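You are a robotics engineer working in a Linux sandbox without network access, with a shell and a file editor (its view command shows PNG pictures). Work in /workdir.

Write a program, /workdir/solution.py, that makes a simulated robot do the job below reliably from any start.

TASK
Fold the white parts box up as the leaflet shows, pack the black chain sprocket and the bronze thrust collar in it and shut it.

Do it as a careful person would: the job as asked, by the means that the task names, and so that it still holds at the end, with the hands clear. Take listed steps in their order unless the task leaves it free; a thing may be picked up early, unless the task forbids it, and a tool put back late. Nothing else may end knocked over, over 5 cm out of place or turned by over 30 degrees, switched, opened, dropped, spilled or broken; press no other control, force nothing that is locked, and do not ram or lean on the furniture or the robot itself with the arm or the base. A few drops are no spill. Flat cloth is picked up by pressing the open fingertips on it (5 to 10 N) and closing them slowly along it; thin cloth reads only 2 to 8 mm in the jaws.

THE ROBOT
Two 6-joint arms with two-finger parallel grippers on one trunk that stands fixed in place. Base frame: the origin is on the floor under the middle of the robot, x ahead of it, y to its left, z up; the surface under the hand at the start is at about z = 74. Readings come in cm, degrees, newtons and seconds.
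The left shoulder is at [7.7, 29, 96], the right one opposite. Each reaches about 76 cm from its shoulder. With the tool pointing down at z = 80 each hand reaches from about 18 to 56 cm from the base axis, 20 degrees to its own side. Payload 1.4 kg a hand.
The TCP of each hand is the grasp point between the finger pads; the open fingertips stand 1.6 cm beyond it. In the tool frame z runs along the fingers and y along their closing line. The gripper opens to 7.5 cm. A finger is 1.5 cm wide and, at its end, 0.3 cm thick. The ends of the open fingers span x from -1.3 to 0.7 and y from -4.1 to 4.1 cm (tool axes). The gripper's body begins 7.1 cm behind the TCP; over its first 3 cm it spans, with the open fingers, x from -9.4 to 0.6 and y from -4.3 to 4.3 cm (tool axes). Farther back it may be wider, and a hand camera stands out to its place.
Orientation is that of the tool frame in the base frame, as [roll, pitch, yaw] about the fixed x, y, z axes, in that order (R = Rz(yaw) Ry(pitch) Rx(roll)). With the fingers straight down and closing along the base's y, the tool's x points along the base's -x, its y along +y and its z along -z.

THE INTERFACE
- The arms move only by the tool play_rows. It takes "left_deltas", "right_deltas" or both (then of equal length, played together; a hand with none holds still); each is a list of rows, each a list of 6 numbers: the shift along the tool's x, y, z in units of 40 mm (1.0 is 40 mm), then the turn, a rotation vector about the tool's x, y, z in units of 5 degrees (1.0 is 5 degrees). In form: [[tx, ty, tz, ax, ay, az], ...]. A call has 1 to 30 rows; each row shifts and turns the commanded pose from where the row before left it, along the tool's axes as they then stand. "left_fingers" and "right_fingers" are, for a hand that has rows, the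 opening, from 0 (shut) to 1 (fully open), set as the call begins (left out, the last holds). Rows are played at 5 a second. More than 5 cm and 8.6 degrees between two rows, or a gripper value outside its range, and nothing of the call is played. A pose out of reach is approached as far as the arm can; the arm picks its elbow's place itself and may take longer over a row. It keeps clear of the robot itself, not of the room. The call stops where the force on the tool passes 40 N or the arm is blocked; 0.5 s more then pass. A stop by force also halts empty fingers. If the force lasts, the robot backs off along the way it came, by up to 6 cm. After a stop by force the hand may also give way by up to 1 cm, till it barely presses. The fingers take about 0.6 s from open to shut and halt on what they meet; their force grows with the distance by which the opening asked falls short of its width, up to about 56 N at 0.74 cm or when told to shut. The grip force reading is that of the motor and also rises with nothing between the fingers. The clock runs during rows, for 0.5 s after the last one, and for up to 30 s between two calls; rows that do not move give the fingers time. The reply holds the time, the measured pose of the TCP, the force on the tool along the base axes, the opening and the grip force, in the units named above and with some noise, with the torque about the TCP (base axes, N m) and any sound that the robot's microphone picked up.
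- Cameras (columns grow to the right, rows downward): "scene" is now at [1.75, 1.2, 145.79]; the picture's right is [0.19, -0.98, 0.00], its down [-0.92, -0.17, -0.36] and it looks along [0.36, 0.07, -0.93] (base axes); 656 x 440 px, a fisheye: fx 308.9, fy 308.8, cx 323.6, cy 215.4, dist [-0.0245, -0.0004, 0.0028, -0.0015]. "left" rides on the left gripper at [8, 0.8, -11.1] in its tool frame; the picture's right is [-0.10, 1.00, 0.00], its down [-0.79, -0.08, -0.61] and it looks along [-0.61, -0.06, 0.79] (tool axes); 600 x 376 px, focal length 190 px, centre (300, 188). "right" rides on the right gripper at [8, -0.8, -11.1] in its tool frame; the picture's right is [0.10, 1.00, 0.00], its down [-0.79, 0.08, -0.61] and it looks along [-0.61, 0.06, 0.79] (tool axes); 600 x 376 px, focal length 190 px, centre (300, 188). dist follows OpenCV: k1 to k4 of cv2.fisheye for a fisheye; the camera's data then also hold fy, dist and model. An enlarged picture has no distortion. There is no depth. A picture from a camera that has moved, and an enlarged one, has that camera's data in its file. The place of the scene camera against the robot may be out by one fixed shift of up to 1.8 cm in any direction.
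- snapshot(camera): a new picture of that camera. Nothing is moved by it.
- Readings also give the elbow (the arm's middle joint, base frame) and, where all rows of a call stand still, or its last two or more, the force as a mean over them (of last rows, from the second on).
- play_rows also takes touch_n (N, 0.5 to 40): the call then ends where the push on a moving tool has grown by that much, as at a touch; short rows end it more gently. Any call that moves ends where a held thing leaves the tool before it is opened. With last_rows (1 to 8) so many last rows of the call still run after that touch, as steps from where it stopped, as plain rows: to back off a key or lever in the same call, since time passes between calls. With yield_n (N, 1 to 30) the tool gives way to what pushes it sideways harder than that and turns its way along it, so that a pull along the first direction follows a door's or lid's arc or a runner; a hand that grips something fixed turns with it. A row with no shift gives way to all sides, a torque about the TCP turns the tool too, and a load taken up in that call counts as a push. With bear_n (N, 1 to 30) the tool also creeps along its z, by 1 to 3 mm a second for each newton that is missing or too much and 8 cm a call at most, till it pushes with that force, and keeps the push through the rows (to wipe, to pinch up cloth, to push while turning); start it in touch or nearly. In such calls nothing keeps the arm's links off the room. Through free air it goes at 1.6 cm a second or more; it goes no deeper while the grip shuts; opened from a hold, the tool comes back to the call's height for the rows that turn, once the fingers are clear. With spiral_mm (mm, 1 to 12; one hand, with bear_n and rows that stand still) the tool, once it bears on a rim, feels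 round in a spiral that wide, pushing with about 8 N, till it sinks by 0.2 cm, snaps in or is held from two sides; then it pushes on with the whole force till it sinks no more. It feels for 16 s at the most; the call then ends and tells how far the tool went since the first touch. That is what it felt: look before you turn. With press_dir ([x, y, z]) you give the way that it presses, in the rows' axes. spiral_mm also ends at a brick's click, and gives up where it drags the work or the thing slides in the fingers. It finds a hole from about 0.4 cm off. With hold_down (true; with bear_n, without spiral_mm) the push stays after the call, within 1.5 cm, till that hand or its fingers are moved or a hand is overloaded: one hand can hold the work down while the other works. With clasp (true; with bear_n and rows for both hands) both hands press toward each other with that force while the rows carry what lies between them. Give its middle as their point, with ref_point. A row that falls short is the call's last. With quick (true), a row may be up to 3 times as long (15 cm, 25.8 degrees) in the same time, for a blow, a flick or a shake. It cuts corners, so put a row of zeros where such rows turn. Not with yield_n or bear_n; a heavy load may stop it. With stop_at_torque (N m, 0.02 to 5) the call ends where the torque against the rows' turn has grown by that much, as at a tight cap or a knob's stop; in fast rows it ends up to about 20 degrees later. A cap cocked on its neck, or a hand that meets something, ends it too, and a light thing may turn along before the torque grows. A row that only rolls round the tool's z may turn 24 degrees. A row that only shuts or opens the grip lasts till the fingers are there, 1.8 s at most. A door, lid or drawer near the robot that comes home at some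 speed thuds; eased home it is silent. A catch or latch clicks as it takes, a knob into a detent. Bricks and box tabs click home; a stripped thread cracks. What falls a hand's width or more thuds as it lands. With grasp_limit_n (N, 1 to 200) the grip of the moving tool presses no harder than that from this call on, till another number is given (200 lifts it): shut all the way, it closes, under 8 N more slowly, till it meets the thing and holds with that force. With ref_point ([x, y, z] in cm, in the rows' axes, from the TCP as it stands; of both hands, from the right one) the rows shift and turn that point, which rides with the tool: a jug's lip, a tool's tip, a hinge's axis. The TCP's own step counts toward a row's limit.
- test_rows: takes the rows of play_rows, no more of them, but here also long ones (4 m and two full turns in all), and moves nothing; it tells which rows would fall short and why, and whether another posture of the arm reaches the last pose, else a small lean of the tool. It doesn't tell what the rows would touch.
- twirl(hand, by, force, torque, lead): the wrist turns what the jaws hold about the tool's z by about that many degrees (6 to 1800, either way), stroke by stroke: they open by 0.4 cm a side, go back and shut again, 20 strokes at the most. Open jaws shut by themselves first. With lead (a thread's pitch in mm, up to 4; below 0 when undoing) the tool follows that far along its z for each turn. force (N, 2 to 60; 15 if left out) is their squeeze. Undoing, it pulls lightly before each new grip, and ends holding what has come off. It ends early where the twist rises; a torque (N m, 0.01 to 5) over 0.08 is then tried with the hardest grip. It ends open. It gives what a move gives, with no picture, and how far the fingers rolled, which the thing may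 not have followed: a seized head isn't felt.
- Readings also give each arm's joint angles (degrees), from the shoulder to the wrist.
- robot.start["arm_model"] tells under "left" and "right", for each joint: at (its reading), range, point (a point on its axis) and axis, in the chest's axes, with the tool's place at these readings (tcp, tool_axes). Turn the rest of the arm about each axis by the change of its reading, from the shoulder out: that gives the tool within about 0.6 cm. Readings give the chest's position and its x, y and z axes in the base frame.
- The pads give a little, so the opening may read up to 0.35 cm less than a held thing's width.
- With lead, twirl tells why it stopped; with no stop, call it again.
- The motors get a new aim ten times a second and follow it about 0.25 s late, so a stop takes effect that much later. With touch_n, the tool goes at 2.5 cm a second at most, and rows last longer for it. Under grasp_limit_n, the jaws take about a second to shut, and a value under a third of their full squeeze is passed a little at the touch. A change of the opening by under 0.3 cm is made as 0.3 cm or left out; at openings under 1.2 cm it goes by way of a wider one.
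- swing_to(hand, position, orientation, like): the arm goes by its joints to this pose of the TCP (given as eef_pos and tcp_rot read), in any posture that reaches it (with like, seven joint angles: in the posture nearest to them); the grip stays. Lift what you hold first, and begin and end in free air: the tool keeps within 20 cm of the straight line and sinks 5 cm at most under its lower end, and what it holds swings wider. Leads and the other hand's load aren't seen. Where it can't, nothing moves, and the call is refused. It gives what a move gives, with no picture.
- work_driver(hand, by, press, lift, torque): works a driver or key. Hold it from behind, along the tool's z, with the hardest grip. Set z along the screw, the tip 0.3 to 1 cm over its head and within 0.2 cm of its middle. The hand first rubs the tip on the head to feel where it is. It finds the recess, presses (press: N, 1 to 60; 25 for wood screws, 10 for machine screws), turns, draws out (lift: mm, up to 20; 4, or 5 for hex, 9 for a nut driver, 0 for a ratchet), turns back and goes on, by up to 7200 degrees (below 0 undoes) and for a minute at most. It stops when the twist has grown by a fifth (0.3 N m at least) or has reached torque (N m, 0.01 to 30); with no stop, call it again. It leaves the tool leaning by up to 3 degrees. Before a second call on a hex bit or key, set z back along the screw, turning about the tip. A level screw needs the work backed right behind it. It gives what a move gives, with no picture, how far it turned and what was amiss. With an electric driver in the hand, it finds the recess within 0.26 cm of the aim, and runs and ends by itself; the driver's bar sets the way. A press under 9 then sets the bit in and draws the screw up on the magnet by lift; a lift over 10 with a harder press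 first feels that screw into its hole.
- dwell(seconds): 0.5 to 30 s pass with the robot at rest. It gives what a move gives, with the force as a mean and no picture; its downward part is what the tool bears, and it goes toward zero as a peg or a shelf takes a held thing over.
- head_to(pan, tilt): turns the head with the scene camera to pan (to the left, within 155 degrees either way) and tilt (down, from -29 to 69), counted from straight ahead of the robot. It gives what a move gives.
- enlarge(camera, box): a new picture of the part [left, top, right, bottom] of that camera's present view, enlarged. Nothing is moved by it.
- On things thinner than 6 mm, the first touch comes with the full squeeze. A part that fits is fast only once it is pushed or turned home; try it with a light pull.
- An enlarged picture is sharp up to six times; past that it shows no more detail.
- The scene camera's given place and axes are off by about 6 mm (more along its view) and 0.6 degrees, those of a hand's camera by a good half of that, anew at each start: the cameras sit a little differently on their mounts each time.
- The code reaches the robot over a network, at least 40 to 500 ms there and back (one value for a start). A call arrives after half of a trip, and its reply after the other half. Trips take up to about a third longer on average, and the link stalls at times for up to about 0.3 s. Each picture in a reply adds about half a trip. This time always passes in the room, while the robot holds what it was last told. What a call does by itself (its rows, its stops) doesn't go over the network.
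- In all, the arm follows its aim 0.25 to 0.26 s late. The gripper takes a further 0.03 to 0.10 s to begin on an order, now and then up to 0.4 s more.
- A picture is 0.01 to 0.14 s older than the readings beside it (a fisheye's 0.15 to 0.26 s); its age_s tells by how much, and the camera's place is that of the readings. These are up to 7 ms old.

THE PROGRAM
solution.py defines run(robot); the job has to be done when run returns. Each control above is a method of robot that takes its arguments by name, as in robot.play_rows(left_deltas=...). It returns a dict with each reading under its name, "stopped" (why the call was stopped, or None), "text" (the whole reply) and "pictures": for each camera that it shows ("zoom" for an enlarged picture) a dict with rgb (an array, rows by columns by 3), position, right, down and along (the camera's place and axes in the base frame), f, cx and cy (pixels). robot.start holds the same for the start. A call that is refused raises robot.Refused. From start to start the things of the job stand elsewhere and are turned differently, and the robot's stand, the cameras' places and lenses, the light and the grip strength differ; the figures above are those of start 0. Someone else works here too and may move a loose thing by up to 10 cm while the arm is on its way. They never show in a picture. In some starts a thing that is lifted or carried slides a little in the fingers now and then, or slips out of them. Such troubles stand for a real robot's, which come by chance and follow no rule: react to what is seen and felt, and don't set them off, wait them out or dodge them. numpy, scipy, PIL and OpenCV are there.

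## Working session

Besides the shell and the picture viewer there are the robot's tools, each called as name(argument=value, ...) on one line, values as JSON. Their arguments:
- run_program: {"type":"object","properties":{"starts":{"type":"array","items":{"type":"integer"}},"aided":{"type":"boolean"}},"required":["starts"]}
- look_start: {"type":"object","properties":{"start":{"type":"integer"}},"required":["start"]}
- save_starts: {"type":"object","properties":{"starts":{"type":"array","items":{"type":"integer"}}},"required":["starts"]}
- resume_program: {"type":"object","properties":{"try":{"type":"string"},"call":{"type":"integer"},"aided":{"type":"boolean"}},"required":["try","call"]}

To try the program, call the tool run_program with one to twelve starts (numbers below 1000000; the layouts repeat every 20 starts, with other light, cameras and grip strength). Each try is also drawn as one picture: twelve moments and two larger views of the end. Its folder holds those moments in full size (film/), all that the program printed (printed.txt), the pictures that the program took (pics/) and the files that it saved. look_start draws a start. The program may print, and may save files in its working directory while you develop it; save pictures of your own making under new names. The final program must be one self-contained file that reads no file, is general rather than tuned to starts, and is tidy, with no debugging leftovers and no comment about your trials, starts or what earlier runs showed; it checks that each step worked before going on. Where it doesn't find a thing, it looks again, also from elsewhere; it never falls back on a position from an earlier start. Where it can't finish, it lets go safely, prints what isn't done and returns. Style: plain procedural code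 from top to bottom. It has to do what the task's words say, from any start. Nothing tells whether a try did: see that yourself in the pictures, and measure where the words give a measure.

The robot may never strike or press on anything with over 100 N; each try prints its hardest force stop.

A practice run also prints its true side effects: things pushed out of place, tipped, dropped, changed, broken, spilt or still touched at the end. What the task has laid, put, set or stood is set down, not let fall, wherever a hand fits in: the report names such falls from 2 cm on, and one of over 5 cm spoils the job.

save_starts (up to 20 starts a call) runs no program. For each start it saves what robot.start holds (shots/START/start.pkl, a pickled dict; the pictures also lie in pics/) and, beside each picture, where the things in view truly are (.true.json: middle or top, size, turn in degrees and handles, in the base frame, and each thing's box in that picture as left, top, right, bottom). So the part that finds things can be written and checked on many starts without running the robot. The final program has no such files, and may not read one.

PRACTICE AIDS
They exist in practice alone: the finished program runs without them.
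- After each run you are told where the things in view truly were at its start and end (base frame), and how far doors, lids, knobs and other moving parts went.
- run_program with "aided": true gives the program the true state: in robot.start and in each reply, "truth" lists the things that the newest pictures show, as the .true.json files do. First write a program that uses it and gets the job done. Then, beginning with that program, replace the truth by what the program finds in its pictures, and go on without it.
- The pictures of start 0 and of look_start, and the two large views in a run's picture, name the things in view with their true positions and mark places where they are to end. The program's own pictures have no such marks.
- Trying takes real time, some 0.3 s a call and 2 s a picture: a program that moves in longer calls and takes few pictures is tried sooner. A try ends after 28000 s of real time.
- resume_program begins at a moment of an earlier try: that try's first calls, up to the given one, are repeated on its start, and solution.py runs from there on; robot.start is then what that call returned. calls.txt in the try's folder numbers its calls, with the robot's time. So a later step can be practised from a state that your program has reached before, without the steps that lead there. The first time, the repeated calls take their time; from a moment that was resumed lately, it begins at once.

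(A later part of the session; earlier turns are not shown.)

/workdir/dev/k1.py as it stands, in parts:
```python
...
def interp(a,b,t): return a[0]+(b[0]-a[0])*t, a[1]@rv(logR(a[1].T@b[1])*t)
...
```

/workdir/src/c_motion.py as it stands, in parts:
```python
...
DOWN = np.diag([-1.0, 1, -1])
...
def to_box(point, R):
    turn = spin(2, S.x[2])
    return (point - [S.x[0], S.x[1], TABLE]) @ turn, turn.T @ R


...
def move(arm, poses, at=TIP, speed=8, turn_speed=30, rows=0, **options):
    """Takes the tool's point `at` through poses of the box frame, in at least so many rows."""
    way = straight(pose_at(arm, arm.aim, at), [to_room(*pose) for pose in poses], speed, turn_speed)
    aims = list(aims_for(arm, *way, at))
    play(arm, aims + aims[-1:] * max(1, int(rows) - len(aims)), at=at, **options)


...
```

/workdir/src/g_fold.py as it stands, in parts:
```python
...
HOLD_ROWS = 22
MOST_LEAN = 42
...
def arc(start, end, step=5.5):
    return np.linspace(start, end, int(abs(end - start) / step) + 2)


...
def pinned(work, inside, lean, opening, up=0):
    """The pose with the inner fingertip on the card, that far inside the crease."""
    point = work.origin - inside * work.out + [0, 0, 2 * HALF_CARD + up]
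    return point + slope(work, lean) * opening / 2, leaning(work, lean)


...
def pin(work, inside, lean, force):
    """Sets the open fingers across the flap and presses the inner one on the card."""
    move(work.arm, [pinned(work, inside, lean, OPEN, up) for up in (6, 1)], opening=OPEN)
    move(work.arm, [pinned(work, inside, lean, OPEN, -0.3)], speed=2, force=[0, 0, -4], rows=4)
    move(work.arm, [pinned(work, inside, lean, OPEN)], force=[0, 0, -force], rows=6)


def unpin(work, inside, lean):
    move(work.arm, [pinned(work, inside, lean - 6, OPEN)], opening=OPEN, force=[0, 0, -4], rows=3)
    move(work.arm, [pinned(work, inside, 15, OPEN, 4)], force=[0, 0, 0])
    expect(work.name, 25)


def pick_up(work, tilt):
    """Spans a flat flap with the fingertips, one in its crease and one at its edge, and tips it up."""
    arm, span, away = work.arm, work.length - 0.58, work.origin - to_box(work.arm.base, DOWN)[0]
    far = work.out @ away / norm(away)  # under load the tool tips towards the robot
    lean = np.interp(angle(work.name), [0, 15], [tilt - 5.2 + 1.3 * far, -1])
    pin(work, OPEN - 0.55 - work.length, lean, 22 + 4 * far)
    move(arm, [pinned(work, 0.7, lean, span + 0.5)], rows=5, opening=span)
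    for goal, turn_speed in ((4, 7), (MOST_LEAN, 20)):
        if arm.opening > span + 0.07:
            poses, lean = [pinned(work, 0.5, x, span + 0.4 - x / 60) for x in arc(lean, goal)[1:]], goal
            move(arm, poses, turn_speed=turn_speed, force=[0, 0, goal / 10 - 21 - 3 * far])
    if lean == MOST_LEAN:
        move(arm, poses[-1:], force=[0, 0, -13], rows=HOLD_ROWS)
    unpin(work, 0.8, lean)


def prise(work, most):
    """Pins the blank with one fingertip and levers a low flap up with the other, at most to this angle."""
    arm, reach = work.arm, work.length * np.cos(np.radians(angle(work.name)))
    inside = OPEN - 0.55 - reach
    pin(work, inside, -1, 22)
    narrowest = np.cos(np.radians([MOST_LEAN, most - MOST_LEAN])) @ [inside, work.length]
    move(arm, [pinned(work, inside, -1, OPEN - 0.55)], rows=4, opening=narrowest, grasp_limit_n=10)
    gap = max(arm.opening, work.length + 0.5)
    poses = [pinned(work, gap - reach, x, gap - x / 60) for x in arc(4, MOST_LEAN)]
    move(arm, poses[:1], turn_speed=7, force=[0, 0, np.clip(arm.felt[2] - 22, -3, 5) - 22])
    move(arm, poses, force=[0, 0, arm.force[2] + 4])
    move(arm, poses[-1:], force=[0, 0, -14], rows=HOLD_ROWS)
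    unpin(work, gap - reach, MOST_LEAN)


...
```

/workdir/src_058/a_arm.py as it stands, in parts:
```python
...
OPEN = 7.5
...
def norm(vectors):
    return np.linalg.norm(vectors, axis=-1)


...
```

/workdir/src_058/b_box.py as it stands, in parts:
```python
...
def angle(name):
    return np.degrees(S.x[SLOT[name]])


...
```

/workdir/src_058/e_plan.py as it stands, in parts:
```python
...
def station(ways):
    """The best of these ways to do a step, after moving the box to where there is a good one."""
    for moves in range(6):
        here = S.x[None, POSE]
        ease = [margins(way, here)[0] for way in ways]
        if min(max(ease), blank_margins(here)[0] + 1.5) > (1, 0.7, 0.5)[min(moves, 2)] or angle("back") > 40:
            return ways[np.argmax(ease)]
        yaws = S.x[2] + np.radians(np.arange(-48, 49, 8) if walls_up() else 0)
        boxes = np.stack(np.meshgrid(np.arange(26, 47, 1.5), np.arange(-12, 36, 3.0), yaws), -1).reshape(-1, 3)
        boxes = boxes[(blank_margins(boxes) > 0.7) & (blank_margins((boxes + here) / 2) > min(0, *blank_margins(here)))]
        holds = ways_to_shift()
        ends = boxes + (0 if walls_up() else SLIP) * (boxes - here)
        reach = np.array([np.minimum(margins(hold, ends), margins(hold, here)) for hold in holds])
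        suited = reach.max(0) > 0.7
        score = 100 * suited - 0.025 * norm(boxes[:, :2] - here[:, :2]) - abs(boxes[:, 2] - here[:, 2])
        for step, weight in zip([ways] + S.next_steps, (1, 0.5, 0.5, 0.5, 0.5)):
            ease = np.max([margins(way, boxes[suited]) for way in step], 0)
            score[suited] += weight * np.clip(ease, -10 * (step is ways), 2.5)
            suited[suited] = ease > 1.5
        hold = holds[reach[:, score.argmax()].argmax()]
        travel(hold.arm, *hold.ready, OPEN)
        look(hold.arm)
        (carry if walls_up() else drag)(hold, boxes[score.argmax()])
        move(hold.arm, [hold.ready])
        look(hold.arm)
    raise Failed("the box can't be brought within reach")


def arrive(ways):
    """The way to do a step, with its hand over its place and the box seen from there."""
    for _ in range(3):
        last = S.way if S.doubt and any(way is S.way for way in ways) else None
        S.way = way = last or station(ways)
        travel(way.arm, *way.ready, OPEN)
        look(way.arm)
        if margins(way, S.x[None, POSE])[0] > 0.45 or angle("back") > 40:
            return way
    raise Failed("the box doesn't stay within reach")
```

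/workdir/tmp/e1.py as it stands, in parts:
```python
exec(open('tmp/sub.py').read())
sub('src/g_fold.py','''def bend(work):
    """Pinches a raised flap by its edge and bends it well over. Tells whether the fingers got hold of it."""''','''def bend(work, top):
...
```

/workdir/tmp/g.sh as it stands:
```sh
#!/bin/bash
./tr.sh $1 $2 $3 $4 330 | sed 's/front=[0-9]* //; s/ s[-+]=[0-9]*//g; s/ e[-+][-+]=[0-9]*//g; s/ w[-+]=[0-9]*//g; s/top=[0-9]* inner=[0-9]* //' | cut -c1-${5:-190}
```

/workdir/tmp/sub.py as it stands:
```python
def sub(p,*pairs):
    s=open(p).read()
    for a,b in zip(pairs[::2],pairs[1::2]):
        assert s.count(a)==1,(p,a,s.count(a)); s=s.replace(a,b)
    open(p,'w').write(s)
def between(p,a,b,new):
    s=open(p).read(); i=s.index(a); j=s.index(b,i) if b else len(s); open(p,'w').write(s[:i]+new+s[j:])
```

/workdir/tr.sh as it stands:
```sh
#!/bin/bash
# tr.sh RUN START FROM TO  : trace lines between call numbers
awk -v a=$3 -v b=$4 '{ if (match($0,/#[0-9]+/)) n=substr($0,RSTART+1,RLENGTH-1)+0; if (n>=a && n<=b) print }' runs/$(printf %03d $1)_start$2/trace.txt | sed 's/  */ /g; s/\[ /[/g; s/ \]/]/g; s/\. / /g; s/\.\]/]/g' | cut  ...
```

```bash
cd /workdir; cat src/d_vision.py
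```

```text
# ---------------------------------------------------------------- seeing the box

def make_view(name, picture):
    """A picture, its camera's data and the state of the arms as it was taken."""
    red, green, blue = np.moveaxis(picture["rgb"].astype(np.float32), 2, 0)
    return SimpleNamespace(
        name=name, rgb=picture["rgb"], dist=picture.get("dist"),
        white=cv2.GaussianBlur(np.maximum(np.minimum(green, blue) - 0.5 * red, 0), (0, 0), 0.6),
        f=np.array([picture["f"], picture.get("fy", picture["f"])]),
        centre=np.array([picture["cx"], picture["cy"]]) - 0.5,
        p=np.array(picture["position"], float),
        R=Rotation.from_matrix(np.array([picture[k] for k in ("right", "down", "along")]).T).as_matrix(),
        arms={arm.hand: (arm.q, arm.sent - arm.q, arm.opening) for arm in S.arms.values()})


def link_angles(arm, q, pull, x):
    """Where the links truly are when the motors read q and are pulled that far further."""
    return q + x[MOUNT[arm.hand]][:6] + sag(arm, q) - BACKLASH * np.clip(pull, -0.03, 0.03)


def turning(axes, pivots):
    """Twists (turn, then shift of the origin) of rotations about these lines."""
    return np.c_[axes, np.cross(pivots, axes)]


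def shifting(axes):
    return np.c_[0 * axes, axes]


def camera_pose(view, x):
    """The camera's true place and axes, and how each entry of the estimate would move it."""
    twists, mount = np.zeros((len(x), 6)), x[MOUNT[view.name]][-6:]
    if view.name == "scene":
        eye, axes, frame = view.p + mount[:3], matrix(mount[3:]) @ view.R, np.eye(3)
        twists[PLAY] = np.r_[shifting(frame) * 5, turning(frame, eye) * 0.05]
    else:
        arm, (q, pull, _) = S.arms[view.name], view.arms[view.name]
        _, _, p, R = forward(arm, q)
        points, joint_axes, tcp, frame = forward(arm, link_angles(arm, q, pull, x) + x[PLAY])
        eye = tcp + frame @ ((view.p - p) @ R + mount[:3])
        axes = frame @ matrix(mount[3:]) @ R.T @ view.R
        twists[PLAY] = twists[MOUNT[view.name]][:6] = turning(joint_axes, points)
    twists[MOUNT[view.name]][-6:] = np.r_[shifting(frame.T), turning(frame.T, eye)]
    return eye, axes, twists


def project(view, eye, axes, points):
    x, y, z = np.moveaxis((points - eye) @ axes, -1, 0)
    if view.dist is None:
        scale = 1 / np.maximum(z, 0.1)
    else:
        r = np.maximum(np.hypot(x, y), 1e-9)
        t = np.arctan2(r, z)
        scale = t * np.polyval([*view.dist[::-1], 1], t * t) / r
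    return np.stack([x * scale, y * scale], -1) * view.f + view.centre


def sample(image, pixels):
    return map_coordinates(image, [pixels[..., 1], pixels[..., 0]], order=1, mode="nearest")


def in_plain_view(view, x, eye, points, pixels):
    """Which points lie in the picture and are hidden by neither arm."""
    height, width = view.white.shape
    free = np.all((pixels > 4) & (pixels < [width - 5, height - 5]), -1) & ~behind_fingers(view, pixels)
    rays = (points - eye) / norm(points - eye)[..., None]
    for hand, (q, pull, opening) in view.arms.items():
        if hand != view.name:
            centres, radii = balls(S.arms[hand], link_angles(S.arms[hand], q, pull, x), opening)
            along = np.clip(rays @ (centres - eye).T, 0, norm(points - eye)[..., None])
            free &= np.all(norm(centres - eye) ** 2 - along ** 2 > (radii + 0.8) ** 2, -1)
    return free


def behind_fingers(view, pixels):
    """Which pixels of a hand's camera its own gripper may fill."""
    rows, across = pixels[..., 1], abs(pixels[..., 0] - 300)
    if view.name == "scene":
        return np.zeros(rows.shape, bool)
    half_width = np.interp(rows, [150, 200, 240, 275, 376], [12, 38, 70, 125, 135])
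    opening = view.arms[view.name][2]
    between = (rows < 238) & (across < 6.3 * opening - 8)
    return (rows > 150) & (across < half_width + 9 * opening) & ~between


def panels_on_rays(frames, eye, points, margin):
    """Whether another panel lies before, or behind, each rim point as seen from the eye."""
    before, behind = np.zeros((2, len(points)), bool)
    for k, (R, t) in enumerate(zip(*frames[:2])):
        start, rays = (eye - t) @ R, (points - eye) @ R
        reach = -start[2] / np.where(abs(rays[:, 2]) < 1e-6, 1e-6, rays[:, 2])
        outline = np.array(PANELS[NAMES[k]][3])
        sides = np.roll(outline, -1, axis=0) - outline
        outward = sides[:, ::-1] * [1, -1] / norm(sides)[:, None]
        beyond = (start + rays * reach[:, None])[:, :2] @ outward.T - (outline * outward).sum(1)
        hit = (beyond.max(1) < margin) & (EDGE_PANEL != k) & (reach > 0)
        before |= hit & (reach < 1)
        behind |= hit & (reach >= 1)
    return before, behind


def edges_in_view(view, x, doubtful=()):
    """The rims that should show as steps from white to dark, but for those that doubtful creases move."""
    frames, (eye, axes, twists) = panel_frames(x), camera_pose(view, x)
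    R = frames[0][EDGE_PANEL]
    points = np.einsum("nij,nj->ni", R, EDGE) + frames[1][EDGE_PANEL]
    outward, to_eye = np.einsum("nij,nj->ni", R, EDGE_OUT), (eye - points) / norm(eye - points)[:, None]
    face = R[:, :, 2] * np.sign(np.where(EDGE_FOLDED, (to_eye * R[:, :, 2]).sum(1), EDGE[:, 2]))[:, None]
    face_on, cut_on = (to_eye * face).sum(1), (to_eye * outward).sum(1)
    darkward = outward * face_on[:, None] - face * cut_on[:, None]
    rounded = points + 1.1 * HALF_CARD * darkward * (EDGE_FOLDED / norm(darkward))[:, None]
    pixels = project(view, eye, axes, points)
    slopes = np.stack([project(view, eye, axes, points + 0.01 * e) - pixels for e in np.eye(3)], -1) * 100
    along = np.einsum("nij,nj->ni", slopes, np.cross(face, outward))
    across = along[:, ::-1] * [1, -1] / (norm(along)[:, None] + 1e-9)
    across *= np.sign(np.einsum("ni,nij,nj->n", across, slopes, darkward))[:, None]
    gradient = np.einsum("ni,nij->nj", across, slopes)
    cut_width = -2 * HALF_CARD * (gradient * face).sum(1)
    beside = 2.5 * gradient / (norm(gradient)[:, None] ** 2 + 1e-9)
    hidden = panels_on_rays(frames, eye, rounded, 0.15)[0]
    covered, backed = panels_on_rays(frames, eye, rounded + beside, 0.15)
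    white = (face_on > 0.15) | panels_on_rays(frames, eye, points - beside, -0.15)[1]
    on_table = eye[0] + to_eye[:, 0] * (eye[2] - TABLE) / -np.maximum(to_eye[:, 2], 0.01) > S.table_edge + 2
    clear = ~hidden & ~covered & ~MOVES[:, [NAMES.index(name) for name in doubtful]].any(1)[EDGE_PANEL]
    lit = ~EDGE_FOLDED | (face[:, 2] > 0.5) | (points[:, 2] > TABLE + 5.4)
    outline = clear & (face_on > 0.15) & ~backed & on_table & lit
    seen = (outline | clear & white & (cut_width > 1.5) & ~EDGE_FOLDED) & ((points - eye) @ axes[:, 2] > 2)
    seen &= in_plain_view(view, x, eye, points, pixels)
    box = np.zeros_like(twists)
    box[:2], box[2:17] = shifting(np.eye(3)[:2]), turning(*frames[2:])
    wrench = np.c_[np.cross(points, gradient), gradient]
    jacobian = wrench @ (box - twists).T
    jacobian[:, CREASES] *= MOVES[EDGE_PANEL, 1:]
    return SimpleNamespace(seen=seen, outline=outline, points=points, outward=outward, pixels=pixels,
                           across=across, jacobian=jacobian)


def find_steps(view, pixels, across, reach):
    """The offset and height of the best step from white to dark within reach of each pixel."""
    half = max(2, int(reach / 2))
    offsets = np.arange(-2 * reach - half, 2 * reach + half + 1) * 0.5
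    line, along = pixels[:, None] + across[:, None] * offsets[:, None], across[:, None, ::-1] * [1, -1]
    profiles = np.mean([sample(view.white, line + k * along) for k in (-2, 0, 2)], 0)
    kernel = np.r_[np.ones(half), 0, -np.ones(half)] / half
    steps = np.lib.stride_tricks.sliding_window_view(profiles, len(kernel), axis=1) @ kernel
    offsets = offsets[half:-half]
    best = np.clip((steps * (1 - 0.3 * (offsets / reach) ** 2)).argmax(1), 1, len(offsets) - 2)
    low, peak, high = (steps[np.arange(len(best)), best + k] for k in (-1, 0, 1))
    return offsets[best] + np.clip(0.25 * (low - high) / np.minimum(low - 2 * peak + high, -1e-6), -0.5, 0.5), peak


def fit(view, x, prior, covariance, reaches, doubtful=()):
    """Moves the estimate x until the edges lie on the picture's. Also tells which of them do."""
    trust = np.linalg.inv(covariance)
    for reach in reaches:
        edges = edges_in_view(view, x, doubtful)
        offset, height = find_steps(view, edges.pixels, edges.across, reach)
        found = edges.seen & (height > max(8, 0.3 * np.percentile(np.r_[0, height[edges.seen]], 80)))
        J, change = edges.jacobian, np.zeros(len(x))
        for scale in np.maximum(0.5, reach * 0.5 * 0.7 ** np.arange(5)):
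            weight = 0.15 * found / (1 + ((offset - J @ change) / scale) ** 2) ** 2 / scale ** 2
            information = (J.T * weight) @ J + trust
            change = np.linalg.solve(information, (J.T * weight) @ offset + trust @ (prior - x))
        x = x + change
    return x, np.linalg.inv(information), edges.seen, found & (abs(offset - J @ change) < 1)


def start_estimate(x, y, yaw):
    hand = np.r_[np.radians([2, 2, 2, 2.5, 2.5, 2.5]), 0.35, 0.3, 0.4, np.radians([0.4] * 3)]
    S.x = np.r_[x, y, yaw, np.zeros(50)]
    S.cov = np.diag(np.r_[2, 2, 0.05, [0.002] * 14, hand, hand, [1.2] * 3, [0.012] * 3, [1] * 6] ** 2)


def loosen(slots, spread):
    """Makes the estimate that much less sure of these entries."""
    S.cov[slots, slots] += np.diag(np.broadcast_to(np.square(spread), np.shape(S.x[slots])))


def fingertip_pixel(view, expected):
    """The apex of the dark finger that points up the picture near this pixel, or None."""
    corner = np.round(expected).astype(int) - 16
    patch = view.rgb[corner[1]:corner[1] + 36, corner[0]:corner[0] + 33, 0].astype(np.float32)
    patch = cv2.GaussianBlur(cv2.resize(patch, None, fx=4, fy=4, interpolation=cv2.INTER_CUBIC), (0, 0), 2)
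    finger, ground = np.percentile(patch[-8:], 10), np.median(patch)
    labels = cv2.connectedComponents((patch < (finger + ground) / 2).astype(np.uint8))[1]
    rows, columns = np.nonzero(labels == labels[-1, patch[-1].argmin()])
    if ground < 1.6 * finger or rows.min() < 4 or np.sum(rows == rows.min() + 12) > 28:
        return None
    return corner + (np.array([columns[rows < rows.min() + 5].mean(), rows.min() - 0.5]) - 1.5) / 4


def fit_fingertips(view):
    """Places a hand's camera against its own fingertips."""
    arm, slots = S.arms[view.name], np.r_[MOUNT[view.name]][6:]
    _, _, p, R = forward(arm, link_angles(arm, *view.arms[arm.hand][:2], S.x) + S.x[PLAY])
    for side in (-1, 1):
        tip = p + R @ (APEX * [1, side, 1] + [0, side * arm.opening / 2, 0])
        expected, *moved = [project(view, *camera_pose(view, x)[:2], tip)
                            for x in [S.x, *(S.x + 1e-4 * np.eye(len(S.x))[slots])]]
        found = fingertip_pixel(view, expected)
        if found is not None:
            J = np.zeros((2, len(S.x)))
            J[:, slots] = (moved - expected).T / 1e-4
            gain = S.cov @ J.T @ np.linalg.inv(J @ S.cov @ J.T + 0.4 ** 2 * np.eye(2))
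            S.x, S.cov = S.x + gain @ (found - expected), S.cov - gain @ J @ S.cov


APEX = np.array([0.6, 0.15, 1.6])


def search_pose(view, x, shift, turn, step, doubtful=()):
    """Tries the box in all places this near to x; gives the one where its outline shows best."""
    edges, (eye, axes, _) = edges_in_view(view, x, doubtful), camera_pose(view, x)
    chosen = np.nonzero(edges.outline & ((EDGE_PANEL > 0) | (step < 0.6)))[0][::2]
    rim = edges.points[chosen] - [*x[:2], 0]
    outward = edges.outward[chosen] * np.where(EDGE_PANEL[chosen] > 0, 0.8 * step, 0.24)[:, None]
    rows, columns = np.indices(view.white.shape)
    light = np.pad(np.log(view.white + 5), 1, constant_values=np.nan)
    light[1:-1, 1:-1][behind_fingers(view, np.stack([columns, rows], -1))] = np.nan
    steps = np.arange(-(shift // step), shift // step + 1) * step
    places = np.stack(np.meshgrid(steps, steps, [0]), -1).reshape(-1, 1, 3)
    best, pose = -np.inf, x[POSE]
    for yaw in np.arange(-(turn // (3 * step)), turn // (3 * step) + 1) * 3 * step:
        sides = []
        for side in (-1.3, 1):
            points = (rim + side * outward) @ spin(2, np.radians(yaw)).T + places + [*x[:2], 0]
            pixels = np.clip(project(view, eye, axes, points) + 1.5, 0, np.array(light.shape[::-1]) - 1).astype(int)
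            sides.append(light[pixels[..., 1], pixels[..., 0]])
        score = np.nansum(np.clip(sides[0] - sides[1], -0.2, 0.4) - 0.1, 1) - 0.05 * norm(places[:, 0])
        if score.max() - 0.01 * abs(yaw) > best:
            best, pose = score.max() - 0.01 * abs(yaw), x[POSE] + places[score.argmax(), 0] + [0, 0, np.radians(yaw)]
    return np.r_[pose, x[3:]]


def search_angles(view, x, ranges):
    """Tries these creases at all angles in their ranges; gives the estimate where the edges show best."""
    grid = list(product(*[np.linspace(low, high, int((high - low) / 3) + 1) for low, high in ranges.values()]))
    trials, heights = np.tile(x, (len(grid), 1)), []
    trials[:, [SLOT[name] for name in ranges]] = np.radians(grid)
    for trial in trials:
        edges = edges_in_view(view, trial)
        offset, height = find_steps(view, edges.pixels[edges.seen], edges.across[edges.seen], 3)
        heights.append(height * np.exp(-(offset / 2.5) ** 2))
    full = 0.7 * np.percentile(np.concatenate(heights + [[15]]), 90)
    scores = [np.sum(np.clip(height / full, 0, 1) - 0.4) for height in heights]
    return trials[np.argmax(scores - 1.5 * abs(trials - x).sum(1))]


def forget(slots, spread):
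    S.cov[slots] = S.cov[:, slots] = 0
    loosen(slots, spread)


def match(view, creases, cov, roughly):
    """A new estimate that suits the picture, with the share of the edges that it finds."""
    x, prior, cov = S.x.copy(), S.x.copy(), cov.copy()
    if roughly:
        x = fit(view, search_pose(view, x, 6, 9, 0.75), prior, cov, (16, 12))[0]
    elif cov[0, 0] > 0.5:
        x = search_pose(view, x, min(5, 2 * cov[0, 0] ** 0.5), 100 * cov[2, 2] ** 0.5, 0.5, creases)
    x = fit(view, x, prior, cov, (9, 5, 3), creases)[0]
    for wall in dict.fromkeys(lineage(name)[-2] for name in creases):
        x = search_angles(view, x, {name: creases[name] for name in creases if wall in lineage(name)})
    for slot in map(SLOT.get, creases):
        prior[slot] = x[slot]
        cov[slot] = cov[:, slot] = 0
        cov[slot, slot] = 0.01
    x, cov, seen, good = fit(view, x, prior, cov, (4, 3, 2))
    return SimpleNamespace(x=x, cov=cov, good=good, share=good.sum() / max(seen.sum(), 50))


def see(view, creases, roughly=False):
    """Updates the estimate from a picture; creases gives ranges for those whose angles are in doubt."""
    S.x[PLAY] = 0
    forget(PLAY, np.radians([0.1, 0.1, 0.1, 0.25, 0.25, 0.25]))
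    loosen(CREASES, 0.02 * (S.x[CREASES] > 0.1))
    best = match(view, creases, S.cov, roughly)
    if best.share < 0.8:
        loosen(POSE, [1.5, 1.5, 0.07])
        best = max(best, match(view, creases, S.cov, roughly), key=lambda found: found.share)
    if best.share < (0.55 if angle("front") > 45 else 0.68):
        return False
    S.x, S.cov, S.good, S.share = best.x, best.cov, best.good, best.share
    return True
```

```bash
cd /workdir; ls runs | grep 058; grep -n 'CHECKPOINT 13' runs/058_start14/trace.txt | cut -c1-80; bash tmp/g.sh 58 14 435 520 200 | grep -v 'taken\|PRINT' | head -90
```

```text
058_start14
210:== 881 #435 CHECKPOINT 13 front=90 top=80 inner=99 s-=90 w-=90 e-+=86 s+=89 
== 881 #435 pack B[33.9, 2.3, 74.1],-11,0
== 881 #435 CHECKPOINT 13 B[33.9, 2.3, 74.1],-11,0
#436 travel:9 r [8 -0 9] d [0.8 -0.6 0.5] F [-6 -8 -1] op 7.48 g 0 B[33.9, 2.3, 74.1],-11,0
 look 19 #437 r ok=True 95/0.70 dpose [-0.4 -0.6] -0.7 {} 0.3s B[33.9, 2.3, 74.1],-11,0
#438 carry:2 r [8 -0 3.2] d [0.7 -0.3 0.3] F [1 2 2] op 4.99 g 0 B[33.9, 2.3, 74.1],-11,0
#439 carry:3 r [8 -0 3.2] d [0.5 -0.5 -0] F [-1 1 4] op 0.21 g 53 B[34.6, 2.2, 74.1],-11,0
#440 carry:7 r [8 -0 3.2] d [0.1 0.1 -0.1] F [3 7 1] op 0.21 g 52 B[34.4, 1.0, 74.2],-12,0
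#441 carry:8 r [8 -0 3.2] d [0.2 -0.1 -0.3] F [4 5 -1] op 4.00 g 0 B[34.4, 1.0, 74.1],-12,0
== 894 #441 carry [33.5 0 -0.2] B[34.4, 1.0, 74.1],-12,0
#442 station:23 r [8 -0 9] d [0.2 -0.5 -0.5] F [-1 -1 -3] op 4.00 g 0 B[34.4, 1.0, 74.1],-12,0
 look 20 #443 r ok=True 92/0.72 dpose [-0.5 -0.6] -0.2 {} 0.4s B[34.4, 1.0, 74.1],-12,0
#444 park:3 r [1.2 -40.7 23.6] d [0 -0.6 0.4] F [3 -0 1] op 4.00 g 0 flap=60 B[34.4, 1.0, 74.1],-12,0
#445 travel:9 l [-1.2 20 16] d [-0.3 -0.5 -0.1] F [-1 1 0] op 7.47 g 0 flap=60 B[34.4, 1.0, 74.1],-12,0
 look 21 #446 l ok=True 310/0.84 dpose [-0.4 -0.5] -0.4 {'flap': -2.2} 0.2s flap=60 B[34.4, 1.0, 74.1],-12,0
#447 travel:6 r [6.4 -34.3 23.4] d [-0.3 -0.6 0.1] F [2 -1 -0] op 4.00 g 0 flap=60 B[34.4, 1.0, 74.1],-12,0
#448 travel:9 r [-1.2 -8 9] d [-0.5 -0.1 -0.4] F [0 -1 2] op 0.00 g 40 flap=60 B[34.4, 1.0, 74.1],-12,0
#449 touch_down:2 r [-1.2 -6.9 7.1] d [-0.7 -0.1 -0.5] F [-2 -2 2] op 0.00 g 40 flap=60 B[34.4, 1.0, 74.1],-12,0
#450 touch_down:3 r [-1.2 -6.9 6.1] d [-0.5 -0.3 -0.4] F [-0 -3 17] op 0.00 g 40 flap=60 B[34.4, 1.0, 74.1],-12,0
 look 22 #451 l ok=True 309/0.84 dpose [-0.3 -0.4] -0.4 {'flap': -2.2} 0.2s flap=60 B[34.4, 1.0, 74.1],-12,0
#452 lift_lid:9 l [-1.2 28.9 2.3] d [-0.2 0.1 0.1] F [-0 1 3] op 3.98 g 0 flap=60 B[34.4, 1.0, 74.1],-12,0
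#453 lift_lid:10 l [-1.2 28.9 2.3] d [-0.2 0.1 0] F [-1 1 5] op 0.23 g 30 flap=58 B[34.4, 1.0, 74.1],-12,0
#454 lift_lid:11 l [-1.2 17.4 18.6] d [-0.1 0.2 0.2] F [-3 5 -1] op 0.24 g 31 lid=14 flap=66 B[34.5, 1.5, 74.2],-12,0
#455 lift_lid:12 l [-1.2 17.4 18.6] d [-0.1 0.1 0.2] F [-3 4 -1] op 0.23 g 31 lid=12 flap=66 B[34.5, 1.5, 74.1],-12,0
#456 lift_lid:13 l [-1.2 26.2 10.8] d [-0.2 0.7 0.1] F [-1 1 2] op 0.24 g 30 flap=59 B[34.6, 1.7, 74.1],-12,0
#457 lift_lid:14 l [-1.2 26.2 10.8] d [-0.1 0.2 0.1] F [-0 -0 2] op 4.04 g 0 flap=59 B[34.6, 1.7, 74.1],-12,0
#458 lift_lid:15 l [-1.2 20 16] d [-0.1 -0.5 0.1] F [-5 1 -1] op 4.04 g 0 flap=59 B[34.6, 1.7, 74.1],-12,0
 look 23 #459 l ok=True 296/0.79 dpose [-0.3 -0.5] -0.8 {} 3.2s flap=59 B[34.6, 1.7, 74.1],-12,0
== 936 #459 lift_lid lid l flap=59 B[34.6, 1.7, 74.1],-12,0
#460 swing_lid:5 l [-1.2 22.4 1.9] d [0.2 0.7 0.5] F [-3 6 4] op 0.00 g 37 back=22 flap=78 B[34.7, 1.6, 74.1],-13,0
#461 swing_lid:8 l [-1.2 17 9.3] d [0.1 0 0.6] F [-0 4 -2] op 0.00 g 37 back=44 lid=9 flap=62 B[34.8, 1.5, 74.1],-13,0
#462 swing_lid:8 l [-1.2 11.2 12.5] d [0.1 0.4 -0.1] F [3 3 -2] op 0.00 g 36 back=70 lid=9 flap=60 B[34.8, 1.5, 74.1],-13,0
#463 swing_lid:8 l [-1.2 6.5 12.6] d [0.3 0.3 0.3] F [-0 1 -4] op 0.00 g 37 back=90 lid=12 flap=60 B[34.8, 1.5, 74.1],-13,0
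#464 swing_lid:8 l [-1.2 1.9 10.8] d [0.3 0.6 -0.1] F [-4 3 1] op 0.00 g 37 back=90 lid=51 flap=60 B[34.8, 1.5, 74.1],-13,0
#465 swing_lid:8 l [-1.2 1.4 10.2] d [0.2 0.4 0.1] F [-4 2 1] op 0.00 g 36 back=90 lid=57 flap=60 B[34.8, 1.5, 74.1],-13,0
#466 swing_lid:10 r [-1.2 -7.1 6.9] d [0.3 -0.4 -0.7] F [1 0 -2] op 0.00 g 39 back=90 lid=57 flap=60 B[34.8, 1.5, 74.1],-13,0
#467 swing_lid:11 r [-1.2 -12.5 10.5] d [0.1 0.1 0.2] F [-2 1 -3] op 0.00 g 39 back=90 lid=57 flap=60 B[34.8, 1.5, 74.1],-13,0
 look 24 #468 r ok=True 101/0.77 dpose [-0.1 -0.4] -0.8 {} 0.8s back=90 lid=57 flap=60 B[34.8, 1.5, 74.1],-13,0
#469 lower_lid:4 l [-1.6 0.7 9.1] d [0.2 0.3 0.2] F [1 3 3] op 0.00 g 36 back=90 lid=68 flap=60 B[34.8, 1.5, 74.1],-13,0
 look 25 #470 r ok=True 125/0.83 dpose [-0.1 -0.4] -0.7 {} 0.5s back=90 lid=68 flap=60 B[34.8, 1.5, 74.1],-13,0
== 959 #470 swing_lid lid l back=90 lid=68 flap=60 B[34.8, 1.5, 74.1],-13,0
#471 tuck_flap:3 r [-1.2 -7.8 7.9] d [-0.3 -0.1 -0.1] F [-4 -3 2] op 0.00 g 39 back=89 lid=70 flap=76 B[34.8, 1.5, 74.1],-13,0
#472 tuck_flap:5 r [-0.9 -6.6 7.5] d [-0.2 -0.3 -0.3] F [-3 -4 1] op 0.00 g 38 back=86 lid=74 flap=91 B[34.8, 1.5, 74.1],-13,0
#473 lower_lid:4 l [-1.6 0.2 8] d [0.2 0.2 1] F [-4 4 12] op 0.00 g 37 back=90 lid=71 flap=97 B[34.8, 1.5, 74.1],-13,0
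#474 tuck_flap:7 r [-1.2 -10 8] d [-0 0.1 -0.1] F [3 2 -2] op 0.00 g 40 back=90 lid=71 flap=96 B[34.9, 1.2, 74.1],-13,0
 look 26 #475 r ok=True 91/0.83 dpose [-0.2 -0.5] 0.2 {'flap': -6.7} 0.9s back=90 lid=71 flap=96 B[34.9, 1.2, 74.1],-13,0
#476 let_go:10 r [-1.5 -9.7 8] d [-0.3 -0.1 -0.1] F [3 2 -2] op 2.50 g 0 back=90 lid=71 flap=97 B[34.9, 1.2, 74.1],-13,0
#477 let_go:11 r [-0.7 -12 11.2] d [0 0.2 0.1] F [-1 1 -3] op 2.50 g 0 back=90 lid=71 flap=97 B[34.9, 1.2, 74.1],-13,0
#478 rise:5 r [-0.7 -12 21] d [0.3 0.1 0.3] F [-0 1 -3] op 2.50 g 0 back=90 lid=71 flap=97 B[34.9, 1.2, 74.1],-13,0
#479 park:3 r [5.4 -34.5 23.4] d [-0.1 -0.1 0.2] F [0 0 -2] op 2.50 g 0 back=90 lid=71 flap=97 B[34.9, 1.2, 74.1],-13,0
#481 let_go:10 l [-1.7 0.6 8] d [0.4 -1.2 1.8] F [-5 4 11] op 2.44 g 0 back=90 lid=71 flap=96 B[34.9, 1.2, 74.1],-13,0
#482 let_go:11 l [-3.5 2.8 10.8] d [0.4 -0.4 0.7] F [4 -2 -1] op 2.50 g 1 back=82 lid=59 flap=61 B[34.9, 1.2, 74.1],-13,0
#483 rise:5 l [-3.5 2.8 21] d [0.4 -0.3 0.7] F [-1 -2 -2] op 2.50 g 0 back=53 lid=43 flap=60 B[34.9, 1.2, 74.1],-12,0
#484 park:3 l [-13.3 31.7 23.5] d [-0.1 -0.2 0.2] F [-4 -2 -2] op 2.50 g 0 back=35 lid=30 flap=58 B[34.9, 1.2, 74.1],-13,0
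== 986 #485 let_go back=35 lid=30 flap=58 B[34.9, 1.2, 74.1],-13,0
 look 27 #487 s ok=True 151/0.88 dpose [-0.3 -0.4] -0.7 {'back': -3.7, 'lid': 2.9, 'e-+': 3.8, 'e++': 4.2} 14.0s back=35 lid=30 flap=58 B[34.9, 1.2, 74.1],-13,0
#488 travel:9 r [-8 -0 9] d [-0.6 0.2 0.1] F [-1 -6 0] op 7.50 g 0 back=35 lid=30 flap=58 B[34.9, 1.2, 74.1],-13,0
 look 28 #489 r ok=True 108/0.68 dpose [-0.3 -0.3] -0.3 {'e-+': 3.7, 'e++': 4.3} 4.1s back=35 lid=30 flap=58 B[34.9, 1.2, 74.1],-13,0
#490 carry:2 r [-8 -0 3.2] d [-0.7 0.3 0] F [1 0 2] op 4.99 g 0 back=35 lid=30 flap=58 B[34.9, 1.2, 74.1],-13,0
#491 carry:3 r [-8 -0 3.2] d [-0.5 0.3 -0.1] F [1 2 4] op 0.21 g 52 back=35 lid=31 flap=58 B[34.3, 1.4, 74.1],-12,0
#492 carry:7 r [-8 -0 3.2] d [-0.2 0.4 -0.2] F [1 7 -2] op 0.21 g 52 back=35 lid=31 flap=58 B[34.9, 0.6, 74.1],-12,0
#493 carry:8 r [-8 -0 3.2] d [-0.3 0 -0.3] F [1 6 -2] op 4.00 g 0 back=35 lid=31 flap=58 B[34.9, 0.6, 74.1],-12,0
== 1018 #493 carry [35 0 -0.2] back=35 lid=31 flap=58 B[34.9, 0.6, 74.1],-12,0
#494 station:23 r [-8 -0 9] d [-0.1 -0.2 -0.4] F [-2 -0 -3] op 4.00 g 0 back=35 lid=31 flap=58 B[34.9, 0.6, 74.1],-12,0
 look 29 #495 r ok=True 113/0.82 dpose [-0.4 -0.5] -1.1 {'e-+': 3.7, 'e++': 3.9} 0.2s back=35 lid=31 flap=58 B[34.9, 0.6, 74.1],-12,0
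#496 rise:5 r [-7.5 0 20] d [0.3 0.2 -0.4] F [-1 -5 -2] op 4.00 g 0 back=35 lid=31 flap=58 B[34.9, 0.6, 74.1],-12,0
#497 park:3 r [0.7 -39.3 23.6] d [-0 -0.8 0.3] F [4 -0 2] op 4.00 g 0 back=35 lid=31 flap=58 B[34.9, 0.6, 74.1],-12,0
#498 travel:9 l [-1.2 20 16] d [-0.5 -0 0.2] F [-5 1 0] op 7.48 g 0 back=20 lid=58 flap=58 B[35.1, 0.2, 74.1],-14,0
 look 30 #499 l ok=False 0/0.00 dpose [-0.6 -0.1] 0.9 {'back': 15.0, 'lid': -27.1, 'e-+': 3.8, 'e++': 4.0} 0.3s back=20 lid=58 flap=58 B[35.1, 0.2, 74.1],-14,0
VISION RESET
#500 travel:6 r [7.1 -33.5 23.4] d [0 -0.6 0.1] F [1 -1 1] op 4.00 g 0 back=20 lid=58 flap=58 B[35.1, 0.2, 74.1],-15,0
#501 travel:9 r [-1.2 -8 9] d [-0.1 -0.1 -0.2] F [1 -1 3] op 0.00 g 38 back=20 lid=58 flap=58 B[35.1, 0.2, 74.1],-15,0
#502 touch_down:2 r [-1.2 -6.9 7.1] d [-0.1 -0 -0.2] F [-1 -1 2] op 0.00 g 39 back=20 lid=58 flap=58 B[35.1, 0.2, 74.1],-15,0
#503 touch_down:3 r [-1.2 -6.9 6.1] d [-0.1 -0.4 -0.3] F [-0 -4 18] op 0.00 g 39 back=20 lid=58 flap=58 B[35.1, 0.2, 74.1],-15,0
 look 31 #504 l ok=True 176/0.70 dpose [-0.1 -0.2] -0.3 {'front': -2.8} 0.3s back=20 lid=58 flap=58 B[35.1, 0.2, 74.1],-15,0
== 1039 #504 lift_lid lid l back=20 lid=58 flap=58 B[35.1, 0.2, 74.1],-15,0
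#505 swing_lid:8 l [-1.2 17 9.3] d [-0.3 0.1 -0.2] F [1 0 2] op 0.00 g 38 back=26 lid=38 flap=58 B[35.1, 0.2, 74.1],-15,0
#506 swing_lid:8 l [-1.2 11.2 12.5] d [-0.1 0.1 -0] F [3 2 -3] op 0.00 g 39 back=49 lid=43 flap=58 B[35.1, 0.2, 74.1],-15,0
#507 swing_lid:8 l [-1.2 6.5 12.6] d [0.1 0.1 0] F [-0 1 -3] op 0.00 g 38 back=66 lid=52 flap=58 B[35.1, 0.2, 74.1],-15,0
#508 swing_lid:8 l [-1.2 1.9 10.8] d [0.1 0.2 -0] F [-3 1 2] op 0.00 g 38 back=84 lid=60 flap=58 B[35.1, 0.2, 74.1],-15,0
#509 swing_lid:8 l [-1.2 1.4 10.2] d [0 0.1 0.1] F [-4 1 2] op 0.00 g 39 back=86 lid=62 flap=58 B[35.1, 0.2, 74.1],-15,0
#510 swing_lid:10 r [-1.2 -7.1 6.9] d [-0.1 -0.6 -0.8] F [-0 -1 -3] op 0.00 g 39 back=86 lid=62 flap=58 B[35.1, 0.2, 74.1],-15,0
#511 swing_lid:11 r [-1.2 -12.5 10.5] d [-0.1 0 -0] F [-0 1 -3] op 0.00 g 39 back=86 lid=62 flap=58 B[35.1, 0.2, 74.1],-15,0
 look 32 #512 r ok=True 85/0.64 dpose [-0.1 -0.3] 0.0 {'back': 3.6, 'lid': -3.7} 0.8s back=86 lid=62 flap=58 B[35.1, 0.2, 74.1],-15,0
#513 lower_lid:4 l [-1.2 0.9 9.2] d [0.1 -0.1 0.2] F [0 2 3] op 0.00 g 39 back=89 lid=68 flap=58 B[35.1, 0.2, 74.1],-15,0
 look 33 #514 r ok=True 124/0.83 dpose [-0 -0.3] -0.2 {} 0.4s back=89 lid=68 flap=58 B[35.1, 0.2, 74.1],-15,0
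== 1055 #514 swing_lid lid l back=89 lid=68 flap=58 B[35.1, 0.2, 74.1],-15,0
#515 tuck_flap:3 r [-1.2 -7.8 8.1] d [-0.1 -0.1 -0.2] F [-2 -4 3] op 0.00 g 40 back=86 lid=73 flap=74 B[35.1, 0.2, 74.1],-15,0
#516 tuck_flap:5 r [-1.1 -6.6 7.6] d [-0.2 -0.5 -0.3] F [-3 -5 2] op 0.00 g 39 back=86 lid=73 flap=92 B[35.1, 0.2, 74.1],-15,0
#517 lower_lid:4 l [-1.3 0.4 8.1] d [0.2 0.3 0.8] F [-5 6 13] op 0.00 g 39 back=87 lid=74 flap=93 B[35.1, 0.2, 74.1],-15,0
#518 tuck_flap:7 r [-1.2 -10 8] d [-0 0.1 0.1] F [2 2 -2] op 0.00 g 39 back=90 lid=71 flap=96 B[35.1, 0.2, 74.1],-15,0
```

```bash
cd /workdir; export OMP_NUM_THREADS=1; cat tmp/sub.py; cat > tmp/ed1.py <<'EOF'
import sys; sys.path.insert(0,'tmp')
from sub import *
p='src/g_fold.py'
between(p,'def pick_up(work, tilt):','def prise(work, most):','''def pick_up(work, tilt):
    """Spans a flat flap with the fingertips, one in its crease and one at its edge, and tips it up."""
    arm, span, away = work.arm, work.length - 0.6, work.origin - to_box(work.arm.base, DOWN)[0]
    far = work.out @ away / norm(away)  # under load the tool tips towards the robot
    lean = np.interp(angle(work.name), [0, 15], [tilt - 4.9 + far, -1])
    with suppress(Failed):
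        pin(work, OPEN - 0.55 - work.length, lean, 23 + 3 * far)
        move(arm, [pinned(work, 0.55 + 0.15 * far, lean, span + 0.52)], rows=5, opening=span)
        for goal, turn_speed in ((4, 7), (MOST_LEAN, 20)):
            if arm.opening > span + 0.07:
                poses, lean = [pinned(work, 0.5, x, span + 0.42 - x / 60) for x in arc(lean, goal)[1:]], goal
                move(arm, poses, turn_speed=turn_speed, force=[0, 0, goal / 10 - 21 - 3 * far])
        if lean == MOST_LEAN:
            move(arm, poses[-1:], force=[0, 0, -13], rows=HOLD_ROWS)
    unpin(work, 0.8, lean)


''')
p='src/e_plan.py'
sub(p,'> (1, 0.7, 0.5)[min(moves, 2)] or','> least or','    for moves in range(6):\n','    for least in (1, 0.7, 0.5, 0.4, 0.3, 0.2):\n',
'''        suited = reach.max(0) > 0.7
''','''        suited = reach.max(0) > 0.7
        if not suited.any():
            break
''','''    for _ in range(3):
        last =''','''    for least in (0.45, 0.25, 0):
        last =''','[0] > 0.45 or','[0] > least or')
EOF
python3 tmp/ed1.py; sed -n '/^def station/,$p' src/e_plan.py
```

```text
def sub(p,*pairs):
    s=open(p).read()
    for a,b in zip(pairs[::2],pairs[1::2]):
        assert s.count(a)==1,(p,a,s.count(a)); s=s.replace(a,b)
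    open(p,'w').write(s)
def between(p,a,b,new):
    s=open(p).read(); i=s.index(a); j=s.index(b,i) if b else len(s); open(p,'w').write(s[:i]+new+s[j:])
def station(ways):
    """The best of these ways to do a step, after moving the box to where there is a good one."""
    for least in (1, 0.7, 0.5, 0.4, 0.3, 0.2):
        here = S.x[None, POSE]
        ease = [margins(way, here)[0] for way in ways]
        if min(max(ease), blank_margins(here)[0] + 1.5) > least or angle("back") > 40:
            return ways[np.argmax(ease)]
        yaws = S.x[2] + np.radians(np.arange(-48, 49, 8) if walls_up() else 0)
        boxes = np.stack(np.meshgrid(np.arange(26, 47, 1.5), np.arange(-12, 36, 3.0), yaws), -1).reshape(-1, 3)
        boxes = boxes[(blank_margins(boxes) > 0.7) & (blank_margins((boxes + here) / 2) > min(0, *blank_margins(here)))]
        holds = ways_to_shift()
        ends = boxes + (0 if walls_up() else SLIP) * (boxes - here)
        reach = np.array([np.minimum(margins(hold, ends), margins(hold, here)) for hold in holds])
        suited = reach.max(0) > 0.7
        if not suited.any():
            break
        score = 100 * suited - 0.025 * norm(boxes[:, :2] - here[:, :2]) - abs(boxes[:, 2] - here[:, 2])
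        for step, weight in zip([ways] + S.next_steps, (1, 0.5, 0.5, 0.5, 0.5)):
            ease = np.max([margins(way, boxes[suited]) for way in step], 0)
            score[suited] += weight * np.clip(ease, -10 * (step is ways), 2.5)
            suited[suited] = ease > 1.5
        hold = holds[reach[:, score.argmax()].argmax()]
        travel(hold.arm, *hold.ready, OPEN)
        look(hold.arm)
        (carry if walls_up() else drag)(hold, boxes[score.argmax()])
        move(hold.arm, [hold.ready])
        look(hold.arm)
    raise Failed("the box can't be brought within reach")


def arrive(ways):
    """The way to do a step, with its hand over its place and the box seen from there."""
    for least in (0.45, 0.25, 0):
        last = S.way if S.doubt and any(way is S.way for way in ways) else None
        S.way = way = last or station(ways)
        travel(way.arm, *way.ready, OPEN)
        look(way.arm)
        if margins(way, S.x[None, POSE])[0] > least or angle("back") > 40:
            return way
    raise Failed("the box doesn't stay within reach")
```

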